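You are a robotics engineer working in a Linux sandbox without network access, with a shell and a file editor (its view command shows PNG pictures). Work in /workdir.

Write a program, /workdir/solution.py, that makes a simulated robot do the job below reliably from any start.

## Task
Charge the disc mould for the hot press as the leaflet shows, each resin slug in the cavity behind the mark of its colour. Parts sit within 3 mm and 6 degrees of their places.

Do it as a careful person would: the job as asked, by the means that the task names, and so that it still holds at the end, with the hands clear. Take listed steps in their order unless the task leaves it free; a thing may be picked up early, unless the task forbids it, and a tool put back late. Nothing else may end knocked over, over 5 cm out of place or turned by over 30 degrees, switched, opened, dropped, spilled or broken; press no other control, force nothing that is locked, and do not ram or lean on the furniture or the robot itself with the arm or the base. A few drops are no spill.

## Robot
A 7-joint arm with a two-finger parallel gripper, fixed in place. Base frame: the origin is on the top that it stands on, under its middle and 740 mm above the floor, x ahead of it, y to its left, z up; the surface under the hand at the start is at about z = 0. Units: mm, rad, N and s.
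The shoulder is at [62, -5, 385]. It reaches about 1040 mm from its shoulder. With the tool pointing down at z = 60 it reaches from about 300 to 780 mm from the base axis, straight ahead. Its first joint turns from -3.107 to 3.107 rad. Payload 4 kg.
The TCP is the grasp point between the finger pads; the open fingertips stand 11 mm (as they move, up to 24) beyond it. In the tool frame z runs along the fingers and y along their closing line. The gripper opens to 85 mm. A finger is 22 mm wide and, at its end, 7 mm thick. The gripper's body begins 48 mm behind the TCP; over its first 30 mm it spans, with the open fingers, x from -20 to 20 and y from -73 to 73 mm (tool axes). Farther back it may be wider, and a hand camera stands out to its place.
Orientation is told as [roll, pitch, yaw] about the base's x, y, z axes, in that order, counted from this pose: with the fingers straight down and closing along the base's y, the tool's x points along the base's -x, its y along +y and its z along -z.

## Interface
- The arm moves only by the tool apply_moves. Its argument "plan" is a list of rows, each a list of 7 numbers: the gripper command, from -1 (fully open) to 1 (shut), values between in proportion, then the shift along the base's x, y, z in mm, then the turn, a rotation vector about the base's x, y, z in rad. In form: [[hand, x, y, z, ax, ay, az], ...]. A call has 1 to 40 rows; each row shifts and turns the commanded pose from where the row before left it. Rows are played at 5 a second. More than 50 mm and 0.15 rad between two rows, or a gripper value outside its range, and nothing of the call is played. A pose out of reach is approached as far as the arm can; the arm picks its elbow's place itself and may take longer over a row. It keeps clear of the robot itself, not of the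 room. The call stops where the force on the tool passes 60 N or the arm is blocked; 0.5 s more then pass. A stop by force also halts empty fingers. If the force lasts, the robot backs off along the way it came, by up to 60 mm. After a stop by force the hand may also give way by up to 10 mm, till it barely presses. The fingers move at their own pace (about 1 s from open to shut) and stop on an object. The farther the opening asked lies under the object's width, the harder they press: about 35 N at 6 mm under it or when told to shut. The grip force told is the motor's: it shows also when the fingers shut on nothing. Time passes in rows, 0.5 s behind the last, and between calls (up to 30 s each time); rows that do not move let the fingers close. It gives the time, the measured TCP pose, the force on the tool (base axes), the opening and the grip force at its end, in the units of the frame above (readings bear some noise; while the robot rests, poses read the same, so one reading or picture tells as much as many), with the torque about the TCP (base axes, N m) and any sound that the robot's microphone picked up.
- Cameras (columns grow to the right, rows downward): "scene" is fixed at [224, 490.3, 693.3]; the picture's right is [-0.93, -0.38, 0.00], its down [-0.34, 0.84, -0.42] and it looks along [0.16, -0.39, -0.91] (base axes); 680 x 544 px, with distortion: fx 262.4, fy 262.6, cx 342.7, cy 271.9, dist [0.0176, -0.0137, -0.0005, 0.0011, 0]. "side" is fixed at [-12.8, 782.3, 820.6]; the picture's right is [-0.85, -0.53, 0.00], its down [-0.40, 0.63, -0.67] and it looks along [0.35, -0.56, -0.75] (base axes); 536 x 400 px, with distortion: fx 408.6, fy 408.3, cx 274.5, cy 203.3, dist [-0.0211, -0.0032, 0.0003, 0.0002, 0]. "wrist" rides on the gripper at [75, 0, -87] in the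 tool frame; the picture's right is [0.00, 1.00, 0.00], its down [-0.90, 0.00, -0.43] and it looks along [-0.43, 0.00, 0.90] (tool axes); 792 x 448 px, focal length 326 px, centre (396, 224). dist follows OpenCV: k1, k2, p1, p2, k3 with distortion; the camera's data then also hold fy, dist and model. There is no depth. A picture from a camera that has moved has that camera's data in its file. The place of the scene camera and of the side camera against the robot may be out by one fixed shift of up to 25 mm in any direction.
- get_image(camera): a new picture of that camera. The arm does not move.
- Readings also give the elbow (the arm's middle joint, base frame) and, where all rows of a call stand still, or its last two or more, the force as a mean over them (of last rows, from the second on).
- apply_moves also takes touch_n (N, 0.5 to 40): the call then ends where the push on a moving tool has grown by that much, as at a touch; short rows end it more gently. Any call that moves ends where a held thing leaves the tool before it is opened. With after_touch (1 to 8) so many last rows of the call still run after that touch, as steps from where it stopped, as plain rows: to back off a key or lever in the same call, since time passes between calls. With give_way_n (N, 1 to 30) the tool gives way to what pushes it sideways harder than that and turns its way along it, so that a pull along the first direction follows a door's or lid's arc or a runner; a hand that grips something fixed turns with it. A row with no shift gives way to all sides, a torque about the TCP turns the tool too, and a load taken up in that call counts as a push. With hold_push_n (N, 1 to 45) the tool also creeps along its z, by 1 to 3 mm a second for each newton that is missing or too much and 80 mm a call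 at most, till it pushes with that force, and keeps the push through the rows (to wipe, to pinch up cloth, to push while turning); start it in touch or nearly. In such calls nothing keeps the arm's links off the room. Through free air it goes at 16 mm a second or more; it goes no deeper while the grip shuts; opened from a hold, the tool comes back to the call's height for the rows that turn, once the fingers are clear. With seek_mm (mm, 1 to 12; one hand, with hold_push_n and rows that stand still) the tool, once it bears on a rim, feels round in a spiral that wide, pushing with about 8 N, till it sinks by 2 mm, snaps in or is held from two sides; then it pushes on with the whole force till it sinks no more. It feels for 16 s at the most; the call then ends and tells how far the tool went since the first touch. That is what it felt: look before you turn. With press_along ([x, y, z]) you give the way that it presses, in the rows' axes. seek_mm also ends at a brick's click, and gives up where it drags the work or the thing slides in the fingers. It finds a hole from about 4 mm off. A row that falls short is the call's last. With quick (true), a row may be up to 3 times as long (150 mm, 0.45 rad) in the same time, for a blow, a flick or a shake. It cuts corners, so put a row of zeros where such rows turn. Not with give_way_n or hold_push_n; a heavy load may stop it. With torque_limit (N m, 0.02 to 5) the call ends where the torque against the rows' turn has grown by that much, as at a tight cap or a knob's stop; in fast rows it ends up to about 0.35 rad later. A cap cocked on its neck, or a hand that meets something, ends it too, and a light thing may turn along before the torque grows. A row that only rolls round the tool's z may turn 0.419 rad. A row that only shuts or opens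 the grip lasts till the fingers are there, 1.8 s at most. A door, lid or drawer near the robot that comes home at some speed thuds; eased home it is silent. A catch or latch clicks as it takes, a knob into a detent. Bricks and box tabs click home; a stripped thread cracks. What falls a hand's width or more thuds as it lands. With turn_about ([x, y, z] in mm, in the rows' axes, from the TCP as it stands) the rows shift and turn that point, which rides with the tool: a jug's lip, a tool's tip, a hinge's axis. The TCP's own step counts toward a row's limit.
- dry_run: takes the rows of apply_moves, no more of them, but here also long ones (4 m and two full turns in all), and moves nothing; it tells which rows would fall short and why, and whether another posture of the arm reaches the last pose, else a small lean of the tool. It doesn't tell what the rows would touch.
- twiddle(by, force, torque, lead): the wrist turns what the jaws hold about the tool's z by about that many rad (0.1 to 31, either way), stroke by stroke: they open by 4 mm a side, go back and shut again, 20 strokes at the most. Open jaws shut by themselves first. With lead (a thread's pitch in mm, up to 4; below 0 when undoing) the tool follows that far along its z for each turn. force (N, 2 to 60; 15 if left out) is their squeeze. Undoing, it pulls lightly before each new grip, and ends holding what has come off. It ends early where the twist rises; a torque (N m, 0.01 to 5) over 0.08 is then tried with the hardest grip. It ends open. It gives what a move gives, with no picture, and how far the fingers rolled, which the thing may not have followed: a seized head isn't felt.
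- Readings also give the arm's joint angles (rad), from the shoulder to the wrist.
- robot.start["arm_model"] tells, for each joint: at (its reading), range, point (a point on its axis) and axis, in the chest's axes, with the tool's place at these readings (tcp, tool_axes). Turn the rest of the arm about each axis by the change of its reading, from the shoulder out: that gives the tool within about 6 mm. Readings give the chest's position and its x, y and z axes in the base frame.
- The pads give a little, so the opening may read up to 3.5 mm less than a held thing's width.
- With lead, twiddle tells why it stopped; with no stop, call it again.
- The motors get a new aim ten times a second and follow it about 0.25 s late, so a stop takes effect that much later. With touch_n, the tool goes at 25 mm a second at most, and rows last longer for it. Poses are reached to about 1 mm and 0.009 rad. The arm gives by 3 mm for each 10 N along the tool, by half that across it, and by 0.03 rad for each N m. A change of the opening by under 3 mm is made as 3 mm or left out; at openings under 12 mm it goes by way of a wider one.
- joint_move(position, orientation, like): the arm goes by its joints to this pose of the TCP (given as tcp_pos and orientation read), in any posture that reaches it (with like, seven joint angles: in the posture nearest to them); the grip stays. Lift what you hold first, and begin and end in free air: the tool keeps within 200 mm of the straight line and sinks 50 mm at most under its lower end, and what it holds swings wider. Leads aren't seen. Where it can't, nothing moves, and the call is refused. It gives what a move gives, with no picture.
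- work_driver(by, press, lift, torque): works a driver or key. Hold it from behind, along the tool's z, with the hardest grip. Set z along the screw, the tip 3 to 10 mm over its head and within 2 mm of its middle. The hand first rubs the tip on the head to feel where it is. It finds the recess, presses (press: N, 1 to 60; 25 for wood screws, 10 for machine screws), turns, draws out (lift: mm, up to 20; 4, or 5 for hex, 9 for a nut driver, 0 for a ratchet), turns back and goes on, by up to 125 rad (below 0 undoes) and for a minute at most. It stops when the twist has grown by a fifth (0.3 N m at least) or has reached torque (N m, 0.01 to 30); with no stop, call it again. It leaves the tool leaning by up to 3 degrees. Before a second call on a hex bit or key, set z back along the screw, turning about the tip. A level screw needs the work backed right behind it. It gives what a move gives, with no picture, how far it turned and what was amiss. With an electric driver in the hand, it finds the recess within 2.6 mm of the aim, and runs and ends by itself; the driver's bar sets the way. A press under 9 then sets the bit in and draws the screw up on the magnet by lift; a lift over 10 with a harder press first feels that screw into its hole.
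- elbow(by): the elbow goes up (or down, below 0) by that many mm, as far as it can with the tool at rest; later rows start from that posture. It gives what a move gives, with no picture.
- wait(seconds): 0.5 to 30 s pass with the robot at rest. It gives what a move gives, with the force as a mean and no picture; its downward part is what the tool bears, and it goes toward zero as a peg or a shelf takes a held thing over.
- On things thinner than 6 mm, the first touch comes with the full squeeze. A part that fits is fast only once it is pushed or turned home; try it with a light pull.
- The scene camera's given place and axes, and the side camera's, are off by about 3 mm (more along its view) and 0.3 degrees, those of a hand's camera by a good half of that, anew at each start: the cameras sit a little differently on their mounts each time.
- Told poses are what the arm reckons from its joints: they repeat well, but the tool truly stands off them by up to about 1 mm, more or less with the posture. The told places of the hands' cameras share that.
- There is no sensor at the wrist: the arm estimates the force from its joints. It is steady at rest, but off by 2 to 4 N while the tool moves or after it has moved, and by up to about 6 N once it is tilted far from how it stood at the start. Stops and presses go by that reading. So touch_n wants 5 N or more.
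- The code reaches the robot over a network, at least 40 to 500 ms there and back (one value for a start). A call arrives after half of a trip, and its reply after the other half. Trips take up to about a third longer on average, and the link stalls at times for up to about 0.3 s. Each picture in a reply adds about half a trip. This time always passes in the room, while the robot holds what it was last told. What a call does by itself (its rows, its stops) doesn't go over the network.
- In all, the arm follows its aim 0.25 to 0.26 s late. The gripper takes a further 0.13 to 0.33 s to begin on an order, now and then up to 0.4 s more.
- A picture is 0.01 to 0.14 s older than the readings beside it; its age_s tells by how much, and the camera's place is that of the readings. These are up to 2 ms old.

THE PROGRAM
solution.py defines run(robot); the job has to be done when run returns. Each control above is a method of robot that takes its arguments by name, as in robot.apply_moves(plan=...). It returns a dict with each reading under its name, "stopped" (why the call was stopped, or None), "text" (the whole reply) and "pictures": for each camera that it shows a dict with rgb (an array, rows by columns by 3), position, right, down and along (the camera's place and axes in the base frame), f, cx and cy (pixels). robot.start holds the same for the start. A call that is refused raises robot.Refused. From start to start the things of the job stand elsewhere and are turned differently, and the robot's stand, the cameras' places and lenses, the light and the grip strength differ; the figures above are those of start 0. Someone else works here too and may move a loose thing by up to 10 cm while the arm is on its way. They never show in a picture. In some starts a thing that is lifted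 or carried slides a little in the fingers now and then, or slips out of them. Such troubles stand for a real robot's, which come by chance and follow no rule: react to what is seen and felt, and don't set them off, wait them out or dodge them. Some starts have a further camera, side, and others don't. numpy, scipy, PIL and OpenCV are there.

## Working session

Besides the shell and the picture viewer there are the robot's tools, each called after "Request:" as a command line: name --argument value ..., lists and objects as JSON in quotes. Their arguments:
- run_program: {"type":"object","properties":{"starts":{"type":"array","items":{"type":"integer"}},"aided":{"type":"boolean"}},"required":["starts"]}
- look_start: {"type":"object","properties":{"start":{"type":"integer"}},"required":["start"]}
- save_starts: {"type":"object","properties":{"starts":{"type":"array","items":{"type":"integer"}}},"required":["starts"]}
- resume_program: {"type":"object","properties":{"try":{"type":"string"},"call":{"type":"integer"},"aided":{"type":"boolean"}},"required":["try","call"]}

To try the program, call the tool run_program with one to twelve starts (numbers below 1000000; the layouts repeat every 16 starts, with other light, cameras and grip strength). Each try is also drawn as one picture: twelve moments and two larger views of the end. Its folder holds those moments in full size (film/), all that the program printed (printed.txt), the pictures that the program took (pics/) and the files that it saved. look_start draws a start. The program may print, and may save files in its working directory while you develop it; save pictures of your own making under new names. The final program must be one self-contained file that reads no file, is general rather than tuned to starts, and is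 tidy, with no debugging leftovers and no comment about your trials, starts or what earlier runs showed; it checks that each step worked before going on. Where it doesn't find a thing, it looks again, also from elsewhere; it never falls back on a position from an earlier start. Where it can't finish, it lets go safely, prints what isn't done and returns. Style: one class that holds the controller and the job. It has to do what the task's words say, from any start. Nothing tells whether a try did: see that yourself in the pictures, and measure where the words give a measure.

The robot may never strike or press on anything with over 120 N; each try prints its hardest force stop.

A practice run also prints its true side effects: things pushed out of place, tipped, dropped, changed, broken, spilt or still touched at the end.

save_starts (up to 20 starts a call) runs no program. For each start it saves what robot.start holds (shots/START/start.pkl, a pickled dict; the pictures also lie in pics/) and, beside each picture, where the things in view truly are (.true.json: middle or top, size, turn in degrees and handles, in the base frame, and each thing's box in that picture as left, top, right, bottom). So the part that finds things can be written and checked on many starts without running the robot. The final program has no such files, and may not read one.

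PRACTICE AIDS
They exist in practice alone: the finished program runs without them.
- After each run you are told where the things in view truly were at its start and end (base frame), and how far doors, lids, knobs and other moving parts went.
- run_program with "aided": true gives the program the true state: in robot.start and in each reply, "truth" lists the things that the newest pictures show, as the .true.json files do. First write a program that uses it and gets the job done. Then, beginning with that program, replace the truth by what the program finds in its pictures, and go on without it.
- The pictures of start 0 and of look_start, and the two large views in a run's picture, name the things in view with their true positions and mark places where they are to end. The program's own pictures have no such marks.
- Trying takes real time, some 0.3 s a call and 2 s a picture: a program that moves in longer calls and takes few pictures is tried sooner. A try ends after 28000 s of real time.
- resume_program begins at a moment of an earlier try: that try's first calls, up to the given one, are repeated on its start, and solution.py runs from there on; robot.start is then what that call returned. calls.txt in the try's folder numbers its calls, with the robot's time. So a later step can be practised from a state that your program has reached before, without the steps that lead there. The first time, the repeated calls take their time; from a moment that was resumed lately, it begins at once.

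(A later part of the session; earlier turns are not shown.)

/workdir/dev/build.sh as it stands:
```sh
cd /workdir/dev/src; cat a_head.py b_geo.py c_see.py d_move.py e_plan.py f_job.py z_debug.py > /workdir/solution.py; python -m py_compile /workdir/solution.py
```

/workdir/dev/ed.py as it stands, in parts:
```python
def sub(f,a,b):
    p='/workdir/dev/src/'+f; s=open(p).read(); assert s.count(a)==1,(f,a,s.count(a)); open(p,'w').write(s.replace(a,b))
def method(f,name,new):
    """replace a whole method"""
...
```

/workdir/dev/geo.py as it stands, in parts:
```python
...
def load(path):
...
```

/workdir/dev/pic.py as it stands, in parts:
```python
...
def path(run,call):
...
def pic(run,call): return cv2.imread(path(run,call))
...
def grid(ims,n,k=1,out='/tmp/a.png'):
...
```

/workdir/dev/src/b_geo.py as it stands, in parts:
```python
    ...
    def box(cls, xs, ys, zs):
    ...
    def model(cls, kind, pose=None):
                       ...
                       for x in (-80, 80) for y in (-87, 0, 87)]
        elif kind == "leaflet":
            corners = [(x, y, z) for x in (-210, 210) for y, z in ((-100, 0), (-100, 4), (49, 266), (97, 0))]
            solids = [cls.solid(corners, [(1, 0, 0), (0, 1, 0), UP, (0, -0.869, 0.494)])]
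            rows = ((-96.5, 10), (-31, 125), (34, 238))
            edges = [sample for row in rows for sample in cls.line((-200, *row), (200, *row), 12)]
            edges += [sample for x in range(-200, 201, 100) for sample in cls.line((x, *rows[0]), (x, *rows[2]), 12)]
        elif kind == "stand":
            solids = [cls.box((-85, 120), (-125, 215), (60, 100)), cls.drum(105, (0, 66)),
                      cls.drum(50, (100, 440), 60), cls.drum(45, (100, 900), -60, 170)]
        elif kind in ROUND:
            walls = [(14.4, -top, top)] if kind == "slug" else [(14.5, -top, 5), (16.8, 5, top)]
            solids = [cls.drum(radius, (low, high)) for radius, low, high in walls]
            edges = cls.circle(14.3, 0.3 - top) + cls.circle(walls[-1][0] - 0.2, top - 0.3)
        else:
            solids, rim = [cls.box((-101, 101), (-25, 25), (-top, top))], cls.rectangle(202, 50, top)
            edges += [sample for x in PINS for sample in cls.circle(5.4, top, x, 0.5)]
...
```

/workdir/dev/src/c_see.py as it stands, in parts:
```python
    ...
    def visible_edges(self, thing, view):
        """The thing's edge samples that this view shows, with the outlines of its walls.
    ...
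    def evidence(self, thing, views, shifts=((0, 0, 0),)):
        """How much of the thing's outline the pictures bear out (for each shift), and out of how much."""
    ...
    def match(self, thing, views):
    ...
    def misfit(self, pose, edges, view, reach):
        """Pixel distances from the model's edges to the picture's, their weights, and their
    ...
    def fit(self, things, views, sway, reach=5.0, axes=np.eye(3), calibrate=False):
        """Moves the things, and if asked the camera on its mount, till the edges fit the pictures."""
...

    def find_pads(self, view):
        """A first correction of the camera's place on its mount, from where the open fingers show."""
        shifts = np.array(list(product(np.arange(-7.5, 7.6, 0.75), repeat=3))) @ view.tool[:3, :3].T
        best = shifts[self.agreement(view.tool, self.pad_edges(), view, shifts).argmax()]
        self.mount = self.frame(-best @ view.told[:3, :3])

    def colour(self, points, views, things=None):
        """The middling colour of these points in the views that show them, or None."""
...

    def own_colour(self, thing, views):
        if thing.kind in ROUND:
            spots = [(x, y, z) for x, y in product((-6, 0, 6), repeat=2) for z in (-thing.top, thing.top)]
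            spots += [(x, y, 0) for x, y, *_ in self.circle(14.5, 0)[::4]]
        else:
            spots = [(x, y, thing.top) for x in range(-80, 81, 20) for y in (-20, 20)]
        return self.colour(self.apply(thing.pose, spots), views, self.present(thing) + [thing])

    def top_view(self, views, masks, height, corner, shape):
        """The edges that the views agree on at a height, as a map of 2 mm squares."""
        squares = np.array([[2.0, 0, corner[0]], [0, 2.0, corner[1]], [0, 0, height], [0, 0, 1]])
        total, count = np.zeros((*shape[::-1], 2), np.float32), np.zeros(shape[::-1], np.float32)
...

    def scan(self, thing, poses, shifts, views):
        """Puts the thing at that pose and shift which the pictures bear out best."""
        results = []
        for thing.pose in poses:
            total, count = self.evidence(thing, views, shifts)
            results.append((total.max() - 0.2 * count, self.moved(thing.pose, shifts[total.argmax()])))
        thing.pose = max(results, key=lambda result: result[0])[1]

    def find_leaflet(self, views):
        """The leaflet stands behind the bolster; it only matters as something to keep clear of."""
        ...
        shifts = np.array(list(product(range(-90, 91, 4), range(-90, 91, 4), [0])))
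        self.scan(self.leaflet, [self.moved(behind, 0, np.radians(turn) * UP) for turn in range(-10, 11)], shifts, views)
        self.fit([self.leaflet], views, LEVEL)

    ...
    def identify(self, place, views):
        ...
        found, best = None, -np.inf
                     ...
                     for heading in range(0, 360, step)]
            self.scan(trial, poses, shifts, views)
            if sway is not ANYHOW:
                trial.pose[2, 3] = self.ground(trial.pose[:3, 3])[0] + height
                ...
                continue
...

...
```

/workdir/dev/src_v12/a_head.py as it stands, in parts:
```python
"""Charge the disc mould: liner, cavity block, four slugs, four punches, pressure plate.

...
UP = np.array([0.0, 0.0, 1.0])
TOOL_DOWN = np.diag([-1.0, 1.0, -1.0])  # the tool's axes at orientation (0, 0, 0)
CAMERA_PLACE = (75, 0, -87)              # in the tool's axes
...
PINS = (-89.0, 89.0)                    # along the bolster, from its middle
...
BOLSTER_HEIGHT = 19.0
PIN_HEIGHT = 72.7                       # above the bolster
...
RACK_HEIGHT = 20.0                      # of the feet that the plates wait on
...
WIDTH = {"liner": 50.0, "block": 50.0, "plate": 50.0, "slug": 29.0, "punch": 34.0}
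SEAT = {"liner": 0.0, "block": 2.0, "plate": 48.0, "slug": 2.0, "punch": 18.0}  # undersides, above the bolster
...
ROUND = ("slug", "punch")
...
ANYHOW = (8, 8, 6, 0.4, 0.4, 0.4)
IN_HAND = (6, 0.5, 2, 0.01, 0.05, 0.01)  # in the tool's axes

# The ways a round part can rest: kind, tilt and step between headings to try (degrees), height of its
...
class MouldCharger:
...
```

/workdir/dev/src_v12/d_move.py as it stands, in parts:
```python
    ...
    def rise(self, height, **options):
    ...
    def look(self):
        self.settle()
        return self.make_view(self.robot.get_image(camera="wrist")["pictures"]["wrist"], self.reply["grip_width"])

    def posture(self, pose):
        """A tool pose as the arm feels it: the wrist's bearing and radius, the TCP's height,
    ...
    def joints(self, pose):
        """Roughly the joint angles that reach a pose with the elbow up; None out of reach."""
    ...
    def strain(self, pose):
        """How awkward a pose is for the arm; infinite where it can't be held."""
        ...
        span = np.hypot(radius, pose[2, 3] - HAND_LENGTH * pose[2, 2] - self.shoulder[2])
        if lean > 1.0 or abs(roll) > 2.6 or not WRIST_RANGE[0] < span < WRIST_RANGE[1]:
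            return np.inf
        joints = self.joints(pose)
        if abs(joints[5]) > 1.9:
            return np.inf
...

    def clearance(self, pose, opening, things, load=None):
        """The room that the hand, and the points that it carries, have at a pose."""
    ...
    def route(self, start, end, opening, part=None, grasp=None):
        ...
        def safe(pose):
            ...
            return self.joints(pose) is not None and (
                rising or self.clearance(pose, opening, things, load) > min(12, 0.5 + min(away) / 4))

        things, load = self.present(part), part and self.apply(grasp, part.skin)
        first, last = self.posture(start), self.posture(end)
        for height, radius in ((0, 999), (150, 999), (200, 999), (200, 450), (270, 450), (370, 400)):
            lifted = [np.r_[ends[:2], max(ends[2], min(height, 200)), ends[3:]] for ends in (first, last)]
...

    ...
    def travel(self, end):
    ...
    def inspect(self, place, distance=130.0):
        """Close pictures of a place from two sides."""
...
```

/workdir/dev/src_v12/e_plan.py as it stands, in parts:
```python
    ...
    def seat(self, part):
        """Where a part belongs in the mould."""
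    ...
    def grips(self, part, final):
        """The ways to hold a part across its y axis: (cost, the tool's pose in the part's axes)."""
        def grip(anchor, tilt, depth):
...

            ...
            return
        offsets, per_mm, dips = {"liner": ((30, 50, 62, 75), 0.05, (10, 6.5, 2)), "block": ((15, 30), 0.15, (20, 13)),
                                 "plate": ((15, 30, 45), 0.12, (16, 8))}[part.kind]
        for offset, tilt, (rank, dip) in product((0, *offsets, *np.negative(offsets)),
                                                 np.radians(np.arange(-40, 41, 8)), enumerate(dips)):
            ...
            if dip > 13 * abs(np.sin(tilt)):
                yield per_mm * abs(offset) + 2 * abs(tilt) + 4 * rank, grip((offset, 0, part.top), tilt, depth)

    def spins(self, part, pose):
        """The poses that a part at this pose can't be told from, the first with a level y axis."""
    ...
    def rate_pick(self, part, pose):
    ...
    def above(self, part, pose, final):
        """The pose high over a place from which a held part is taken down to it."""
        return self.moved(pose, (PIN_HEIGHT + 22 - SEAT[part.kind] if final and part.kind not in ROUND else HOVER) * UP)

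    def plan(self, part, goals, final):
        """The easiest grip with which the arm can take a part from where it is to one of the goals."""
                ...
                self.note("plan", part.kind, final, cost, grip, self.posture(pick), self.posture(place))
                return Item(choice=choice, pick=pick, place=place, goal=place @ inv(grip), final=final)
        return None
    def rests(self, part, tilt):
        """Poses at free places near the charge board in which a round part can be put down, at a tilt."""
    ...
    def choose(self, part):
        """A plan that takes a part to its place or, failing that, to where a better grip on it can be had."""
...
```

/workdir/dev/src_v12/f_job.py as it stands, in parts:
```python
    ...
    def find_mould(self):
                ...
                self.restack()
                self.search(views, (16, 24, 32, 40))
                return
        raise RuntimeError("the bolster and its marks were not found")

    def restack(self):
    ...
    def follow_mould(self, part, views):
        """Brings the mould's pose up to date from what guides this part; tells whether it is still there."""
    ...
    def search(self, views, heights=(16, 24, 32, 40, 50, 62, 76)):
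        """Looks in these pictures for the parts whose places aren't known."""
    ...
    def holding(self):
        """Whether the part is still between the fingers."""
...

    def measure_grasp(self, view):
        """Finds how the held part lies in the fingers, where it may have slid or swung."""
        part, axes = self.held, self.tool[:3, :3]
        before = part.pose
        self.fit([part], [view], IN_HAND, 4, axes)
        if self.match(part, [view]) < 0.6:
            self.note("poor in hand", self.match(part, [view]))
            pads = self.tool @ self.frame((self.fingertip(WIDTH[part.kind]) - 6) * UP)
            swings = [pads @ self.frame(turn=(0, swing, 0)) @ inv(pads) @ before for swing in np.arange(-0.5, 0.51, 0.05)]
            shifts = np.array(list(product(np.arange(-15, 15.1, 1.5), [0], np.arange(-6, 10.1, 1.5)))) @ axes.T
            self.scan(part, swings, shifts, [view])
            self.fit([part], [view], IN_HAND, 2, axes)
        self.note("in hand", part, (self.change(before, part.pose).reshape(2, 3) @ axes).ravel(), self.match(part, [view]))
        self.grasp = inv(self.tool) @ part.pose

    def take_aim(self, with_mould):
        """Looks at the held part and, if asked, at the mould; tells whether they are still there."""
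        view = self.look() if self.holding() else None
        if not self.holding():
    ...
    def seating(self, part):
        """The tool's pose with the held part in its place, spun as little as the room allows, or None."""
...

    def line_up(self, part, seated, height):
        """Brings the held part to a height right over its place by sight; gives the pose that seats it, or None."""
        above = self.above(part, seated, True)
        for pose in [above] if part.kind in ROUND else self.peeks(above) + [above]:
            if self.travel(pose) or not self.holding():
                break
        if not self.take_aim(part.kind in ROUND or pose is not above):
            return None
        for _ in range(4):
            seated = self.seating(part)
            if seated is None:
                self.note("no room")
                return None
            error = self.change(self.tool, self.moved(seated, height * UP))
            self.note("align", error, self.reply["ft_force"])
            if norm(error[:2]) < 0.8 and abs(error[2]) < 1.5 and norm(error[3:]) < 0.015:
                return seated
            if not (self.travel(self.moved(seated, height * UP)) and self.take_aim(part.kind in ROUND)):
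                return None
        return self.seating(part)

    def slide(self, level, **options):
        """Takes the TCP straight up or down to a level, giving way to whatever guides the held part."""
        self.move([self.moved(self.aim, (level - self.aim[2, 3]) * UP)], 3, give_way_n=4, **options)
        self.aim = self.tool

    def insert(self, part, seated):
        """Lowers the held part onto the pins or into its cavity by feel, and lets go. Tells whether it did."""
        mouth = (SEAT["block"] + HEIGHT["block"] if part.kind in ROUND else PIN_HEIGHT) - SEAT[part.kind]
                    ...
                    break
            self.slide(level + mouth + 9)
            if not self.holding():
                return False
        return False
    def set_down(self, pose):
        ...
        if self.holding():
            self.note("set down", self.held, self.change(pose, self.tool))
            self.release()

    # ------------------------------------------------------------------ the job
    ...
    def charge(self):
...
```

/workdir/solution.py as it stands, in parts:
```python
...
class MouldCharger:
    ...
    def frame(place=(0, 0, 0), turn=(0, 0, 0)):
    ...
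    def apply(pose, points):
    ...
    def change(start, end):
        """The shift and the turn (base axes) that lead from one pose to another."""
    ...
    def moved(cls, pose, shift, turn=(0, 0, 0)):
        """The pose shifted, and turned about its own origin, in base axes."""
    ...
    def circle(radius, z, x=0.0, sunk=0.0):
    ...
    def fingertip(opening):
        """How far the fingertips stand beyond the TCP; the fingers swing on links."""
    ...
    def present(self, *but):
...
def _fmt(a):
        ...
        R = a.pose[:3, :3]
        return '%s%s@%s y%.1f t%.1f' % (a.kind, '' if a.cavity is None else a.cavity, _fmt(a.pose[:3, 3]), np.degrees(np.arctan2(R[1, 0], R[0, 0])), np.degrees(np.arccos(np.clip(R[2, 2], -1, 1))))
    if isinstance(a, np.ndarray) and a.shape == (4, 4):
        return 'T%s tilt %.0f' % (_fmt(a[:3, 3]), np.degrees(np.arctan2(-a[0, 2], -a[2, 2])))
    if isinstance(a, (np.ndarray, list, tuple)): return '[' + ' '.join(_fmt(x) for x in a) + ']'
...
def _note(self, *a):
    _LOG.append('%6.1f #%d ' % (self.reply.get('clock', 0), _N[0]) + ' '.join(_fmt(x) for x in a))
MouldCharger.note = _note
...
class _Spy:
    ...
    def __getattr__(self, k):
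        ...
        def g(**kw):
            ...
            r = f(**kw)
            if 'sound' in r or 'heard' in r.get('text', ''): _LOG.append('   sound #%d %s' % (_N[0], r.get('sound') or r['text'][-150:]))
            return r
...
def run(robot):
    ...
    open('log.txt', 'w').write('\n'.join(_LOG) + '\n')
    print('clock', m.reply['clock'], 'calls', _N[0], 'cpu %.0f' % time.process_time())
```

```bash
cd /workdir; python - <<'E'
import sys; sys.path.insert(0,'/workdir/dev')
from ed import *
method('c_see.py','own_colour','''
    def own_colour(self, thing, views):
        """The colour of what faces up on a part; its sides mirror the surroundings."""
        if thing.kind not in ROUND:
            spots = [(x, y, thing.top) for x in range(-80, 81, 20) for y in (-20, 20)]
        elif abs(thing.pose[2, 2]) > 0.6:
            spots = [(x, y, thing.top * np.sign(thing.pose[2, 2])) for x, y in product((-6, 0, 6), repeat=2)]
        else:
            spots = [(x, y, z) for x, y, *_ in self.circle(14.5, 0) for z in (-5, 2) if thing.pose[2, :2] @ (x, y) > 9]
        return self.colour(self.apply(thing.pose, spots), views, self.present(thing) + [thing])
''')
method('c_see.py','scan','''
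    def scan(self, thing, poses, shifts, views):
        """These poses, each with the shift that suits it, in the order in which the pictures bear them out."""
        results = []
        for thing.pose in poses:
            total, count = self.evidence(thing, views, shifts)
            results.append((0.2 * count - total.max(), self.moved(thing.pose, shifts[total.argmax()])))
        return [pose for _, pose in sorted(results, key=lambda result: result[0])]
''')
sub('c_see.py','''        self.scan(self.leaflet, [self.moved(behind, 0, np.radians(turn) * UP) for turn in range(-10, 11)], shifts, views)
''','''        poses = [self.moved(behind, 0, np.radians(turn) * UP) for turn in range(-10, 11)]
        self.leaflet.pose = self.scan(self.leaflet, poses, shifts, views)[0]
''')
sub('c_see.py','            self.scan(trial, poses, shifts, views)\n','            trial.pose = self.scan(trial, poses, shifts, views)[0]\n')
sub('c_see.py','''    def find_pads(self, view):''','''    def sharpness(self, thing, view):
        """How many of the thing's edge samples lie right on an edge of the picture, less a share of all."""
        edges = self.visible_edges(thing, view)
        return np.sum(self.misfit(thing.pose, edges, view, 1.0)[1] - 0.25) if len(edges) else 0.0

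    def find_pads(self, view):''')
method('f_job.py','measure_grasp','''
    def measure_grasp(self, view):
        """Finds how the held part lies in the fingers, where it may have slid or swung."""
        part, axes, believed = self.held, self.tool[:3, :3], self.held.pose
        self.fit([part], [view], UNSLID if part.kind in ROUND else IN_HAND, 1.5, axes)
        best, score = part.pose, 1.2 * self.sharpness(part, view) + 3
        self.note("kept", score, self.match(part, [view]))
        pads = self.tool @ self.frame((self.fingertip(WIDTH[part.kind]) - 6) * UP)
        swings = np.linspace(-1.2, 1.2, 25) if part.kind in ROUND else np.linspace(-0.6, 0.6, 49)
        poses = [pads @ self.frame(turn=(0, swing, 0)) @ inv(pads) @ believed for swing in swings]
        shifts = np.array(list(product(np.arange(-9, 9.1, 0.75), [0], range(-5, 13)))) @ axes.T
        for part.pose in self.scan(part, poses, shifts, [view])[:6]:
            self.fit([part], [view], IN_HAND, 1.5, axes)
            if self.sharpness(part, view) > score:
                best, score = part.pose, self.sharpness(part, view)
        part.pose, self.grasp = best, inv(self.tool) @ best
        self.note("in hand", part, (self.change(believed, best).reshape(2, 3) @ axes).ravel(), score, self.match(part, [view]))
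''')
sub('a_head.py','''IN_HAND = (6, 0.5, 2, 0.01, 0.05, 0.01)  # in the tool's axes
''','''IN_HAND = (6, 0.5, 2, 0.01, 0.05, 0.01)  # this and the next in the tool's axes
UNSLID = (1, 0.5, 0.01, 1e-4, 1e-4, 1e-4)
''')
method('f_job.py','peeks','''
    def peeks(self, part, pose):
        """Poses beside this one from which the camera sees the held part against the bare top and the
        mould next to it; past a plate it should see the nearer pin."""
        along, across = self.bolster.pose[:3, :2].T
        if part.kind in ROUND:
            offsets = [side * across for side in (-95, -70, 80)]
        else:
            eye = self.apply(pose, CAMERA_PLACE)
            sight = eye + pose[:3, 2] * (2 * BOLSTER_HEIGHT - eye[2]) / pose[2, 2]
            shift = PINS[1] * np.sign(along @ pose[:3, 0]) - along @ (sight - self.bolster.pose[:3, 3])
            offsets = [share * shift * along + side * across for share in (1, 0.5, 0) for side in (-70, 70)]
        return [aside for aside in (self.moved(pose, offset) for offset in offsets) if self.strain(aside) < np.inf]
''')
method('f_job.py','line_up','''
    def line_up(self, part, seated, height):
        """Brings the held part to a height right over its place by sight; gives the pose that seats it, or None."""
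        above, measured = self.above(part, seated, True), None
        for _ in range(6):
            if measured is None:
                for pose in self.peeks(part, above) + [above]:
                    if self.travel(pose) or not self.holding():
                        break
                if not self.take_aim(part.kind in ROUND or pose is not above):
                    return None
                measured = self.grasp
            seated = self.seating(part)
            if seated is None:
                self.note("no room")
                return None
            above = self.above(part, seated, True)
            error = self.change(self.tool, self.moved(seated, height * UP))
            self.note("align", error, self.reply["ft_force"])
            if norm(error[:2]) < 0.8 and abs(error[2]) < 1.5 and norm(error[3:]) < 0.015:
                break
            if not (self.travel(self.moved(seated, height * UP)) and self.take_aim(part.kind in ROUND)):
                return None
            if part.kind in ROUND and norm(self.change(measured, self.grasp) * (1, 1, 1, 20, 20, 20)) > 3:
                measured = None
                self.rise(30)
        return self.seating(part)
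''')
sub('f_job.py','''            self.slide(level + mouth + 9)
            if not self.holding():''','''            self.slide(level + mouth + 9)
            self.rise(30)
            if not self.holding():''')
sub('e_plan.py','(PIN_HEIGHT + 22 - SEAT[part.kind]','(PIN_HEIGHT + 36 - SEAT[part.kind]')
sub('d_move.py','''> min(12, 0.5 + min(away) / 4))''','''> min(margin, 0.5 + min(away) / 4))''')
sub('d_move.py','''        first, last = self.posture(start), self.posture(end)
''','''        margin = 28 if part and part.kind not in ROUND else 12  # a plate's ends sink far if it swings
        first, last = self.posture(start), self.posture(end)
''')
sub('d_move.py','abs(roll) > 2.6 or','abs(roll) > 2.95 or')
sub('d_move.py','if abs(joints[5]) > 1.9:','if abs(joints[5]) > 1.9 or abs(joints[6]) > 2.95 and abs(joints[5]) > 0.25:')
sub('e_plan.py','''        offsets, per_mm, dips = {"liner": ((30, 50, 62, 75), 0.05, (10, 6.5, 2)), "block": ((15, 30), 0.15, (20, 13)),
                                 "plate": ((15, 30, 45), 0.12, (16, 8))}[part.kind]
''','''        offsets, per_mm, dips = {"liner": ((15, 30, 50, 62, 75), 0.07, (10, 6.5, 2)), "block": ((15, 30), 0.15, (20, 13)),
                                 "plate": ((8, 18, 30, 45), 0.12, (16, 8, 5))}[part.kind]
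''')
sub('e_plan.py','''                yield per_mm * abs(offset) + 2 * abs(tilt) + 4 * rank, grip((offset, 0, part.top), tilt, depth)
''','''                pose = grip((offset, 0, part.top), tilt, depth)
                x, _, z = self.apply(inv(pose), (PINS[0], 0, part.top)) - CAMERA_PLACE
                unseen = 0 if part.kind == "block" else 20 * max(0, np.arctan2(x, z) - 0.03) + 10 * max(0, -tilt - 0.3)
                yield per_mm * abs(offset) + 2 * abs(tilt) + 4 * rank + unseen, pose
''')
sub('f_job.py','''                self.search(views, (16, 24, 32, 40))
                return
''','''                self.search(views, (16, 24, 32, 40))
                if self.follow_mould(self.parts[0], self.inspect(self.bolster.pose[:3, 3], 170)):
                    return
''')
E
cat > dev/src/z_debug.py <<'E'


def _fmt(a):
    if isinstance(a, Item):
        if a.pose is None: return a.kind + ' LOST'
        R = a.pose[:3, :3]
        return '%s%s@%s y%.1f t%.1f' % (a.kind, '' if a.cavity is None else a.cavity, _fmt(a.pose[:3, 3]), np.degrees(np.arctan2(R[1, 0], R[0, 0])), np.degrees(np.arccos(np.clip(R[2, 2], -1, 1))))
    if isinstance(a, np.ndarray) and a.shape == (4, 4):
        return 'T%s tilt %.0f' % (_fmt(a[:3, 3]), np.degrees(np.arctan2(-a[0, 2], -a[2, 2])))
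    if isinstance(a, (np.ndarray, list, tuple)): return '[' + ' '.join(_fmt(x) for x in a) + ']'
    if isinstance(a, (float, np.floating)): return '%.3f' % a if abs(a) < 0.1 else '%.2f' % a if abs(a) < 10 else '%.1f' % a
    return str(a)
_LOG, _DUMP, _N, _TRUTH, _TRUE = [], [], [0], [None], [None]
_FAKE = dict(slide=0.0, drop=())
def _note(self, *a):
    if a[0] == 'in hand' and _TRUTH[0]:
        c = [x for x in _TRUTH[0] if {'plate': 'pressure'}.get(a[1].kind, a[1].kind) in x['name']]
        if c:
            x = min(c, key=lambda x: norm(x['centre'] - a[1].pose[:3, 3]))
            a += ('| err', a[1].pose[:3, 3] - x['centre'], 'tilt', x['tilt'])
    _LOG.append('%6.1f #%d ' % (self.reply.get('clock', 0), _N[0]) + ' '.join(_fmt(x) for x in a))
MouldCharger.note = _note
_look, _pick = MouldCharger.look, MouldCharger.pick
def _spy_look(self):
    import sys
    view = _look(self)
    _DUMP.append(dict(call=_N[0], caller=sys._getframe(1).f_code.co_name, tool=self.tool, mount=self.mount, opening=self.reply['grip_width'],
                      held=None if self.held is None else [p is self.held for p in self.parts].index(True), grasp=self.grasp, true=_TRUE[0],
                      poses=[t.pose for t in self.things], seated=[t.seated for t in self.things], marks=self.marks, truth=_TRUTH[0],
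                      told=view.told, f=view.f, centre=view.centre))
    return view
MouldCharger.look = _spy_look
_RNG = np.random.default_rng(5)
def _fake_pick(self, part, plan):
    nominal, _TRUE[0] = inv(plan.pick) @ part.pose, None
    if plan.final and _RNG.random() < _FAKE['slide']:
        for _ in range(20):
            pads = plan.pick @ self.frame((self.fingertip(WIDTH[part.kind]) - 6) * UP)
            swing = _RNG.uniform(-1, 1) * (0.7 if part.kind in ROUND else 0.3) * (_RNG.random() < 0.75)
            off = self.moved(pads @ self.frame(turn=(0, swing, 0)) @ inv(pads) @ plan.pick, _RNG.uniform(0, 2.5 if part.kind in ROUND else 5) * UP)
            if self.rate_pick(part, off)[0] + self.strain(off) < 6:
                ok = _pick(self, part, Item(**dict(vars(plan), pick=off)))
                if ok:
                    _TRUE[0], self.grasp = self.grasp, nominal
                    self.note('FAKE slide', swing, self.change(nominal, _TRUE[0]))
                return ok
    ok = _pick(self, part, plan)
    _TRUE[0] = self.grasp
    return ok
MouldCharger.pick = _fake_pick
class _Spy:
    def __init__(self, r): self._r = r; self.start = r.start; self.Refused = r.Refused
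    def __getattr__(self, k):
        f = getattr(self._r, k)
        def g(**kw):
            _N[0] += 1
            r = f(**kw)
            if k == 'get_image': _TRUTH[0] = r.get('truth')
            if 'sound' in r or 'heard' in r.get('text', ''): _LOG.append('   sound #%d %s' % (_N[0], r.get('sound') or r['text'][-150:]))
            return r
        return g
def run(robot):
    import traceback, time, pickle
    global _RNG
    _RNG = np.random.default_rng(int(abs(sum(robot.start['tcp_pos'])) * 10))
    m = MouldCharger(_Spy(robot))
    try: m.charge()
    except Exception: _LOG.append(traceback.format_exc()); print(_LOG[-1][-300:])
    open('log.txt', 'w').write('\n'.join(_LOG) + '\n')
    pickle.dump(_DUMP, open('dump.pkl', 'wb'))
    print('clock', m.reply['clock'], 'calls', _N[0], 'cpu %.0f' % time.process_time())
E
cat > dev/plans.py <<'E'
"""offline: which grips the planner takes in each layout"""
import sys,pickle,time,numpy as np
exec(open('/workdir/solution.py').read())
M=MouldCharger
def setup(n):
    d=pickle.load(open(f'/workdir/data/{n}.pkl','rb'))
    class R: 
        start=dict(tcp_pos=[400,300,300],orientation=[0,0,3.1],arm_model=dict(point=[[62,-5,0]]),**{'chest position':[0,0,385]},grip_width=85)
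    m=M(R); m.feasible=lambda legs:True
    poses,m.mount,m.marks=pickle.load(open(f'/tmp/flat{n}.pkl','rb'))
    for t,p in zip(m.things,poses): t.pose=p
    return m,d
if __name__=='__main__':
  for n in sys.argv[1:]:
    m,d=setup(int(n)); out=[]
    for i in (0,1,10):
        p=m.parts[i]; t=time.time(); pl=m.choose(p)
        if pl is None: out.append(p.kind+' NONE')
        else:
            g=inv(p.pose)@pl.pick
            if g[1,1]<0: g=M.frame(turn=np.pi*UP)@g
            tip=M.apply(g,M.fingertip(50)*UP)
            out.append('%s x%.0f z%.0f t%.0f j7 %.1f/%.1f'%(p.kind,tip[0],tip[2]-p.top,np.degrees(np.arctan2(-g[0,2],-g[2,2])),m.joints(pl.pick)[6],m.joints(pl.place)[6]))
        p.seated=True; p.pose=m.seat(p)
    print(int(n)%16,' | '.join(out),flush=True)
E
sh dev/build.sh; python dev/plans.py $(seq 16 31)
```

```text
0 liner x-13 z-7 t-16 j7 0.9/0.3 | block x3 z-18 t-8 j7 -2.2/0.5 | plate x-8 z-16 t-0 j7 -1.1/0.9
1 liner x-73 z-3 t-40 j7 -0.4/0.2 | block x7 z-16 t-24 j7 0.4/0.2 | plate x-8 z-16 t0 j7 -1.4/0.8
2 liner x-13 z-6 t-24 j7 0.3/0.3 | block x5 z-17 t-16 j7 0.3/0.3 | plate x-8 z-16 t0 j7 -1.2/0.9
3 liner x-27 z-4 t-32 j7 -0.6/0.3 | block x7 z-16 t-24 j7 -0.4/0.3 | plate x-8 z-16 t-0 j7 1.5/0.8
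4 liner x-13 z-7 t-16 j7 0.9/0.3 | block x3 z-18 t-8 j7 0.6/0.3 | plate x-8 z-16 t-0 j7 -1.2/1.0
5 liner x-13 z-6 t-24 j7 0.5/0.2 | block x0 z-20 t0 j7 -1.3/1.0 | plate x-8 z-16 t-0 j7 -1.4/1.0
6 liner x-28 z-7 t-16 j7 0.8/0.2 | block x5 z-17 t-16 j7 0.3/0.2 | plate x-8 z-16 t-0 j7 -1.1/0.8
7 liner x-28 z-6 t-24 j7 0.3/0.2 | block x5 z-17 t-16 j7 0.4/0.2 | plate x-8 z-16 t0 j7 -1.3/0.8
8 liner x-73 z-3 t-40 j7 -0.5/0.2 | block x7 z-16 t-24 j7 0.4/0.2 | plate x-8 z-16 t0 j7 -1.4/0.8
9 liner x-14 z-8 t-8 j7 0.8/1.8 | block x5 z-17 t-16 j7 -0.2/-0.3 | plate x-4 z-13 t-16 j7 -0.4/0.1
10 liner x18 z-4 t-32 j7 0.6/0.2 | block x7 z-16 t-24 j7 0.3/0.2 | plate x-8 z-16 t-0 j7 -1.4/0.8
11 liner x-15 z-10 t0 j7 -0.5/1.3 | block x-0 z-20 t0 j7 -0.7/1.4 | plate x-8 z-16 t-0 j7 -0.9/1.3
12 liner x-13 z-7 t-16 j7 0.2/-0.3 | block x5 z-17 t-16 j7 -0.0/-0.3 | plate x-4 z-13 t-16 j7 -0.3/0.1
13 liner x-13 z-7 t-16 j7 -2.1/0.3 | block x-0 z-20 t0 j7 -1.2/0.9 | plate x-8 z-16 t-0 j7 -1.3/0.9
14 liner x-13 z-7 t-16 j7 0.8/0.3 | block x0 z-20 t-0 j7 -1.2/0.9 | plate x-8 z-16 t0 j7 -1.3/0.9
15 liner x3 z-4 t-32 j7 -0.6/0.3 | block x3 z-18 t-8 j7 2.1/0.5 | plate x-8 z-16 t-0 j7 1.4/0.8
```

```bash
cd /workdir; cat > /tmp/t.py <<'E'
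import sys; sys.path.insert(0,'dev')
from plans import *
np.set_printoptions(precision=2,suppress=True,linewidth=200)
for n in (17,24):
  m,d=setup(n); p=m.parts[0]; print(p.pose[:3,3],np.degrees(np.arctan2(p.pose[1,0],p.pose[0,0])), m.bolster.pose[:3,3])
  for cost,g in m.grips(p,True):
    tip=M.apply(g,M.fingertip(50)*UP); t=np.degrees(np.arctan2(-g[0,2],-g[2,2]))
    for s in m.spins(p,p.pose):
        pose=s@g
        if m.joints(pose) is not None and -35<tip[0]<35 and tip[2]<-2 and abs(t)>20 and (n==17 or abs(t)>30):
            print('x%.0f z%.0f t%.0f'%(tip[0],tip[2]-1,t),'c%.1f'%cost,'strain %.1f'%m.strain(pose),'post',m.posture(pose)[[1,3,4,5]],'j',m.joints(pose)[3:],'room %.1f'%m.clearance(pose,50,m.present(p)),'%.1f'%m.rate_pick(p,pose)[0])
E
python /tmp/t.py | head -60
```

```text
[183.95 -67.82  21.  ] 82.24519469217942 [279.34 200.99  19.  ]
x3 z-4 t-32 c3.7 strain 2.0 post [253.79   0.28   0.48  -0.53] j [ 2.45 -1.16  0.3   0.67] room -9.9 inf
x-3 z-4 t32 c1.1 strain inf post [253.79   0.28   0.48   2.61] j [ 2.45 -1.16  0.3   3.81] room -9.9 inf
x18 z-4 t-32 c9.5 strain inf post [241.     0.3    0.47  -0.57] j [ 2.49 -1.38  0.29  0.87] room -9.1 inf
x12 z-4 t32 c3.2 strain inf post [266.81   0.27   0.49   2.64] j [ 2.41 -0.96  0.32  3.64] room -9.0 inf
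x28 z-6 t24 c6.7 strain inf post [244.75   0.22   0.36   2.58] j [ 2.5  -1.54  0.22  4.17] room -7.2 inf
x27 z-4 t32 c5.7 strain inf post [280.02   0.26   0.5    2.66] j [ 2.37 -0.8   0.35  3.5 ] room -6.9 inf
x-12 z-4 t-32 c4.8 strain 1.2 post [266.81   0.27   0.49  -0.51] j [ 2.41 -0.96  0.32  0.5 ] room -9.0 inf
x-18 z-4 t32 c2.2 strain inf post [241.     0.3    0.47   2.58] j [ 2.49 -1.38  0.29  4.01] room -9.1 inf
x-27 z-4 t-32 c5.8 strain 1.2 post [280.02   0.26   0.5   -0.48] j [ 2.37 -0.8   0.35  0.36] room -6.9 inf
x-28 z-6 t-24 c4.1 strain inf post [244.75   0.22   0.36  -0.56] j [ 2.5  -1.54  0.22  1.03] room -7.2 inf
[184.07 -70.99  21.  ] 84.2668714551122 [279.   199.79  19.  ]
x3 z-4 t-32 c3.7 strain 1.5 post [259.8    0.28   0.49  -0.52] j [ 2.43 -1.05  0.31  0.59] room -8.7 inf
x-3 z-4 t32 c1.1 strain inf post [259.8    0.28   0.49   2.63] j [ 2.43 -1.05  0.31  3.73] room -8.7 inf
x18 z-4 t-32 c9.5 strain 2.6 post [246.86   0.29   0.48  -0.55] j [ 2.47 -1.26  0.29  0.78] room -7.8 inf
x12 z-4 t32 c3.2 strain inf post [272.95   0.26   0.49   2.65] j [ 2.39 -0.88  0.33  3.57] room -6.6 inf
x27 z-4 t32 c5.7 strain inf post [286.29   0.25   0.5    2.68] j [ 2.35 -0.74  0.36  3.44] room -5.1 inf
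x-12 z-4 t-32 c4.8 strain 1.2 post [272.95   0.26   0.49  -0.49] j [ 2.39 -0.88  0.33  0.43] room -6.6 inf
x-18 z-4 t32 c2.2 strain inf post [246.86   0.29   0.48   2.6 ] j [ 2.47 -1.26  0.29  3.92] room -7.8 inf
x-27 z-4 t-32 c5.8 strain 1.2 post [286.29   0.25   0.5   -0.46] j [ 2.35 -0.74  0.36  0.3 ] room -5.1 inf
```

```bash
cd /workdir; cat > /tmp/v.py <<'E'
import sys; sys.path.insert(0,'dev')
from pic import *
r='012_start33'
grid([pic(r,c) for c in (34,42,49,52,55,61)],2,0.85)
E
python /tmp/v.py
```

```text
(no output)
```

View /tmp/a.png

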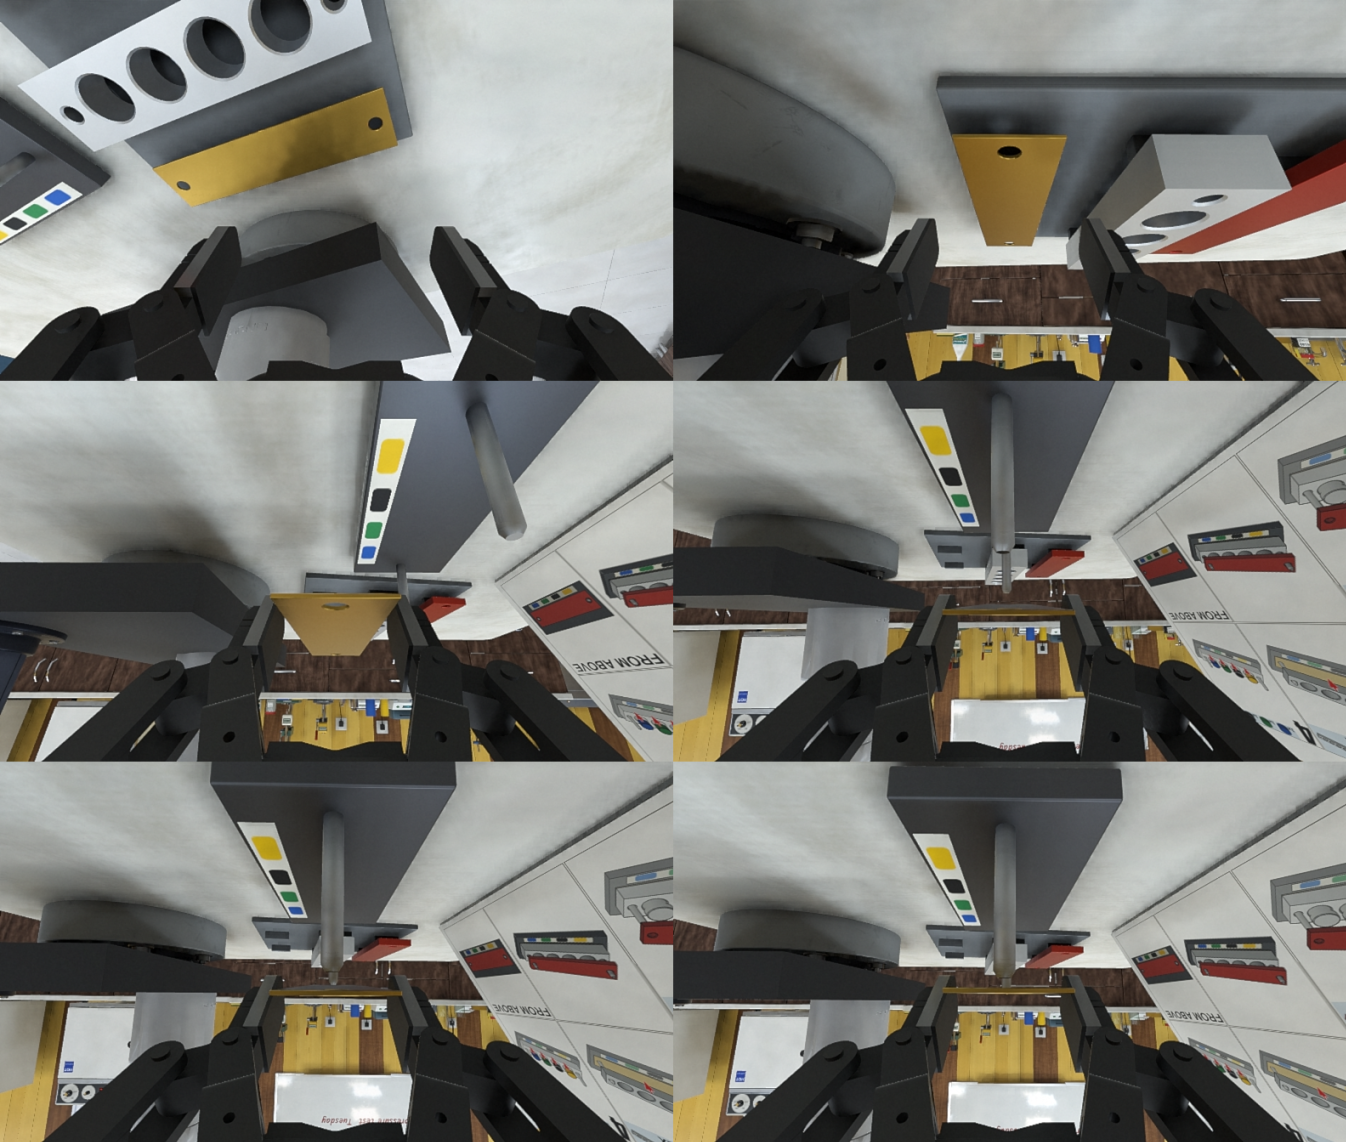

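```bash
cd /workdir; cat > /tmp/t.py <<'E'
import sys; sys.path.insert(0,'dev')
from plans import *
np.set_printoptions(precision=2,suppress=True,linewidth=200)
for n in (17,24,19,26):
  m,d=setup(n); p=m.parts[0]; print(n%16,p.pose[:3,3],np.degrees(np.arctan2(p.pose[1,0],p.pose[0,0])))
  for tilt in (-56,-48,-40,-32,-24,24,32,40,48):
    row=[]
    for off in (0,-10,-20,-30,-40,-50,-60,-70) if tilt<0 else (0,-10,-20,-30,-40,-50,-60,-70):
        t=np.radians(tilt); depth=(10-11*abs(np.sin(t)))/np.cos(t)
        g=M.frame((off*(1 if tilt<0 else -1),0,1),(0,t,0)); g[:3,:3]=g[:3,:3]@TOOL_DOWN; g=g@M.frame((depth-M.fingertip(50))*UP)
        pose=min((s@g for s in m.spins(p,p.pose)),key=lambda q:(q[:3,3]-300*q[:3,2])[1])
        r={th.kind:min([m.clearance(pose,50,[th])]+[m.clearance(M.moved(pose,h*UP),66,[th]) for h in (0,12,28,50,85)]) for th in m.present(p)}
        k=min(r,key=r.get)
        row.append('%5.1f %s %4.1f'%(r[k],k[:2],m.strain(pose)))
    if n in(17,24) and tilt<0 or tilt in (-32,32): print('%4d'%tilt,' |'.join(row))
E
python /tmp/t.py
```

```text
1 [183.95 -67.82  21.  ] 82.24519469217942
 -56 -10.7 st  2.0 | -9.5 st  2.0 | -8.8 st  2.0 | -5.5 st  2.0 | -3.7 bl  2.0 | -3.0 st  2.0 | -3.0 st  2.0 | -3.0 st  2.0
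 -48 -11.4 st  1.7 |-10.9 st  1.7 | -9.4 st  1.7 | -8.6 st  1.7 | -1.9 st  1.7 | -0.7 bl  1.7 |  0.9 bl  1.7 |  2.9 ra  1.7
 -40 -11.0 st  1.5 |-10.9 st  1.5 |-10.9 st  1.5 | -9.7 st  1.5 | -5.6 st  1.4 | -1.2 st  1.4 |  0.7 bl  1.4 |  2.9 ra  1.4
 -32 -11.3 st  2.0 |-11.1 st  1.3 |-10.4 st  1.2 |-10.7 st  1.2 | -8.8 st  1.2 | -5.0 st  1.2 |  2.1 st  1.2 |  2.9 ra  1.2
 -24 -10.0 st  inf |-11.4 st  inf |-10.8 st  inf |-10.5 st  inf | -9.9 st  2.3 | -9.1 st  1.6 | -1.6 st  0.9 |  2.9 ra  0.9
  32 -11.3 st  inf |-11.1 st  inf |-10.4 st  inf |-10.7 st  inf | -8.8 st  inf | -5.0 st  inf |  2.1 st  inf |  2.9 ra  inf
8 [184.07 -70.99  21.  ] 84.2668714551122
 -56  -8.1 st  2.0 | -7.4 st  2.0 | -6.1 st  2.0 | -4.0 bl  2.0 | -4.0 bl  2.0 | -3.0 st  2.0 | -3.0 st  2.0 | -3.0 st  2.0
 -48  -9.4 st  1.7 | -7.9 st  1.7 | -7.1 st  1.7 | -2.9 st  1.7 | -0.7 bl  1.7 | -0.7 bl  1.7 |  0.9 bl  1.7 |  2.6 ra  1.7
 -40  -9.4 st  1.5 | -8.7 st  1.5 | -8.0 st  1.5 | -6.7 st  1.4 | -2.8 st  1.4 |  0.7 bl  1.4 |  0.7 bl  1.4 |  2.6 ra  1.4
 -32  -9.0 st  1.5 | -9.4 st  1.2 | -8.8 st  1.2 | -8.1 st  1.2 | -7.0 st  1.2 |  0.6 st  1.2 |  2.9 ra  1.2 |  2.6 ra  1.2
 -24  -8.6 st  inf | -9.0 st  inf | -8.4 st  inf | -8.8 st  2.5 | -8.1 st  1.8 | -4.3 st  1.1 |  2.3 st  0.9 |  2.6 ra  0.9
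  32  -9.0 st  inf | -9.4 st  inf | -8.8 st  inf | -8.1 st  inf | -7.0 st  inf |  0.6 st  inf |  2.9 ra  inf |  2.6 ra  inf
3 [225.99  -2.23  21.  ] 89.65641494570374
 -32   4.0 ra  inf |  4.0 ra  inf |  4.0 ra  2.4 |  4.0 ra  1.8 |  4.0 ra  1.2 |  4.0 ra  1.2 |  2.8 ra  1.2 |  2.6 ra  1.2
  32   4.0 ra  inf |  4.0 ra  inf |  4.0 ra  inf |  4.0 ra  inf |  4.0 ra  inf |  4.0 ra  inf |  2.8 ra  inf |  2.6 ra  inf
10 [200.   -61.66  21.  ] 92.25067755350375
 -32   4.0 ra  1.2 |  4.0 ra  1.2 |  4.0 ra  1.2 |  4.0 ra  1.2 |  4.0 ra  1.2 |  4.0 ra  1.2 |  3.3 ra  1.2 |  2.7 ra  1.2
  32   4.0 ra  inf |  4.0 ra  inf |  4.0 ra  inf |  4.0 ra  inf |  4.0 ra  inf |  4.0 ra  inf |  3.3 ra  inf |  2.7 ra  inf
```

```bash
cd /workdir; cat > /tmp/v.py <<'E'
import sys; sys.path.insert(0,'dev')
from pic import *
from itertools import product
g=[]
for r,c in (('012_start33',31),('012_start33',34),('012_start33',39),('012_start33',49)):
    f=path(r,c); j=json.load(open(f[:-3]+'json')); im=cv2.imread(f); im=np.clip((im/255.)**.6*255,0,255).astype(np.uint8)
    def P(p):
        l=np.array([j['right'],j['down'],j['along']])@(np.array(p,float)-j['position']); return (j['f']*l[:2]/l[2]+[j['cx'],j['cy']]) if l[2]>10 else None
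    pts=[(120,y,z) for y in range(-125,216,10) for z in (60,100)]+[(x,y,z) for x in range(-85,121,10) for y in (-125,215) for z in (60,100)]
    for p in pts:
        u=P(p)
        if u is not None and abs(u).max()<2000: cv2.circle(im,tuple(int(v) for v in u),1,(0,0,255),-1)
    g.append(im)
grid(g,2,0.9)
E
python /tmp/v.py
```

```text
(no output)
```

View /tmp/a.png

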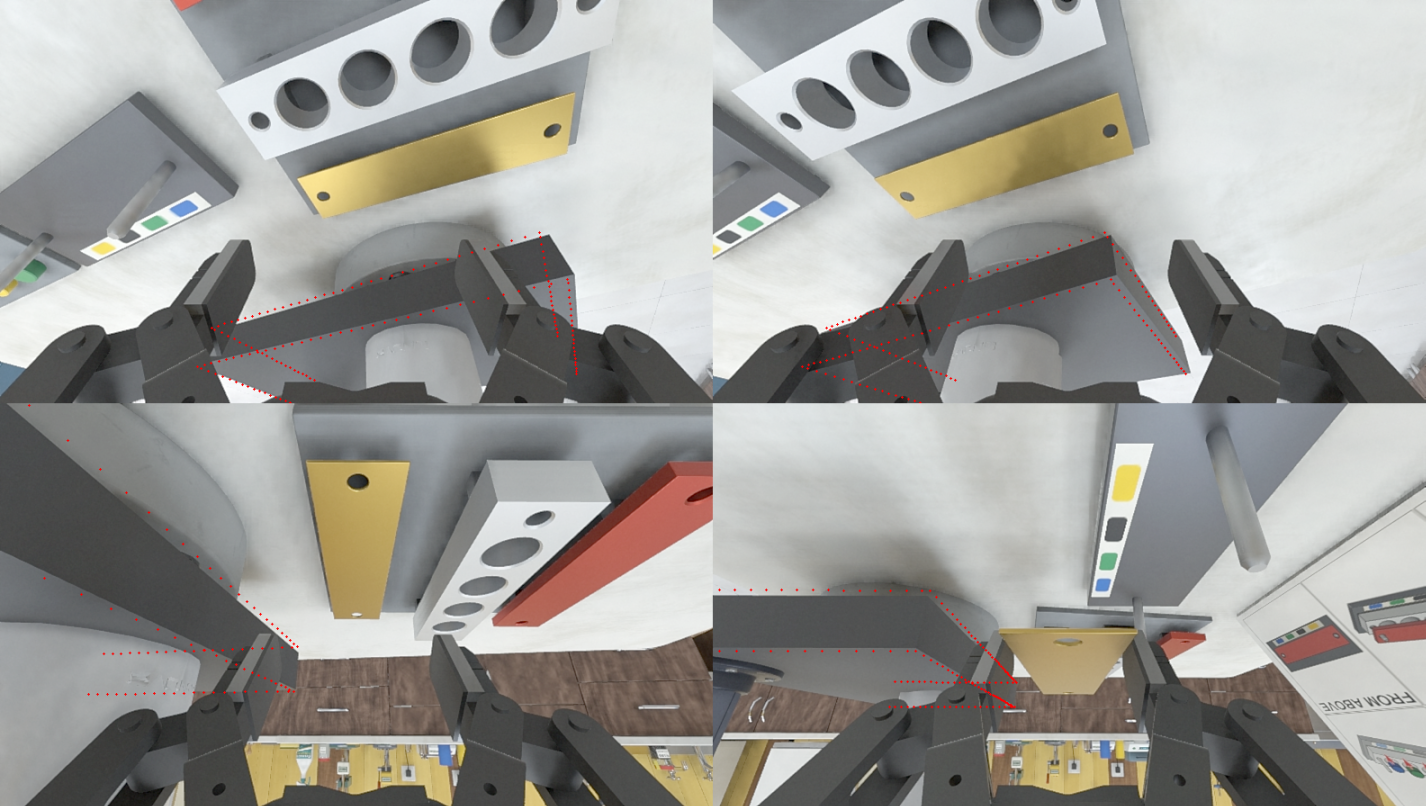

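```bash
cd /workdir; python - <<'E'
import sys; sys.path.insert(0,'/workdir/dev')
from ed import *
sub('b_geo.py','cls.box((-85, 120), (-125, 215), (60, 100))','cls.box((-85, 118), (-134, 215), (61, 100))')
sub('e_plan.py','''        offsets, per_mm, dips = {"liner": ((15, 30, 50, 62, 75), 0.07, (10, 6.5, 2)), "block": ((15, 30), 0.15, (20, 13)),
                                 "plate": ((8, 18, 30, 45), 0.12, (16, 8, 5))}[part.kind]
''','''        offsets, per_mm, dips = {"liner": ((15, 30, 45), 0.07, (10, 6.5, 2)), "block": ((15, 30), 0.15, (20, 13)),
                                 "plate": ((8, 18, 30), 0.12, (16, 8, 5))}[part.kind]
        offsets += () if final else (60, 75, 88)
''')
sub('e_plan.py','goal=place @ inv(grip), final=final)','goal=place @ inv(grip), final=final, cost=cost)')
method('e_plan.py','choose','''
    def berths(self, part):
        """Level poses near a plate's own from which it could be taken to the mould, the easiest first."""
        pose, rated = part.pose, []
        level = self.frame(pose[:3, 3] * (1, 1, 0), np.arctan2(pose[1, 0], pose[0, 0]) * UP)
        for shift in ((55, 0), (-55, 0), (90, 0), (-90, 0), (0, 50), (0, -50), (0, 110), (0, -110)):
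            berth = level @ self.frame((*shift, 0))
            ground = self.ground(self.apply(berth, part.skin), part).max()
            part.pose = self.moved(berth, (ground + part.top) * UP)
            plan = self.plan(part, [self.seat(part)], True) if ground < RACK_HEIGHT + 1 else None
            rated += [(plan.cost + 0.02 * norm(shift), part.pose)] if plan else []
        part.pose = pose
        return [berth for _, berth in sorted(rated, key=lambda entry: entry[0])]

    def choose(self, part):
        """A plan that takes a part to its place or, failing that, to where a better grip on it can be had."""
        plan = self.plan(part, [self.seat(part)], True)
        for tilt in (0, 20, 90, 110, 180) if part.kind in ROUND else ():
            plan = plan or self.plan(part, self.rests(part, tilt), False)
        for berth in self.berths(part) if plan is None and part.kind not in ROUND else ():
            plan = plan or self.plan(part, [berth], False)
        return plan
''')
sub('f_job.py','''            self.note("set down", self.held, self.change(pose, self.tool))
''','''            self.note("set down", self.held, self.change(pose, self.tool))
            self.held.sway = ANYHOW
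''')
E
sed -i "s|j7 %.1f/%.1f'%(p.kind|j7 %.1f/%.1f c%.1f %s %.0fs'%(p.kind|; s|m.joints(pl.place)\[6\]))|m.joints(pl.place)[6],pl.cost,'' if pl.final else np.round(pl.goal[:3,3]-p.pose[:3,3]),time.time()-t))|" dev/plans.py; sh dev/build.sh; python dev/plans.py 17 24 26 19 31 18
```

```text
1 liner x-73 z-6 t-24 j7 0.4/-0.1 c11.2 [-12. -89.  -0.] 2s | block x7 z-16 t-24 j7 0.4/0.2 c3.4  0s | plate x-8 z-16 t0 j7 -1.4/0.8 c2.9  0s
8 liner x-86 z-7 t-16 j7 1.0/-0.1 c10.9 [ -9. -90.  -0.] 2s | block x7 z-16 t-24 j7 0.4/0.2 c3.3  0s | plate x-8 z-16 t0 j7 -1.4/0.8 c2.9  0s
10 liner x18 z-4 t-32 j7 0.6/0.2 c18.8  2s | block x7 z-16 t-24 j7 0.3/0.2 c3.3  0s | plate x-8 z-16 t-0 j7 -1.4/0.8 c2.9  0s
3 liner x-27 z-4 t-32 j7 -0.6/0.3 c14.9  0s | block x7 z-16 t-24 j7 -0.4/0.3 c3.5  0s | plate x-8 z-16 t-0 j7 1.5/0.8 c3.1  0s
15 liner x3 z-4 t-32 j7 -0.6/0.3 c12.1  0s | block x3 z-18 t-8 j7 2.1/0.5 c3.0  0s | plate x-8 z-16 t-0 j7 1.4/0.8 c3.0  0s
2 liner x-13 z-6 t-24 j7 0.3/0.3 c10.4  1s | block x5 z-17 t-16 j7 0.3/0.3 c2.6  0s | plate x-8 z-16 t0 j7 -1.2/0.9 c2.9  1s
```

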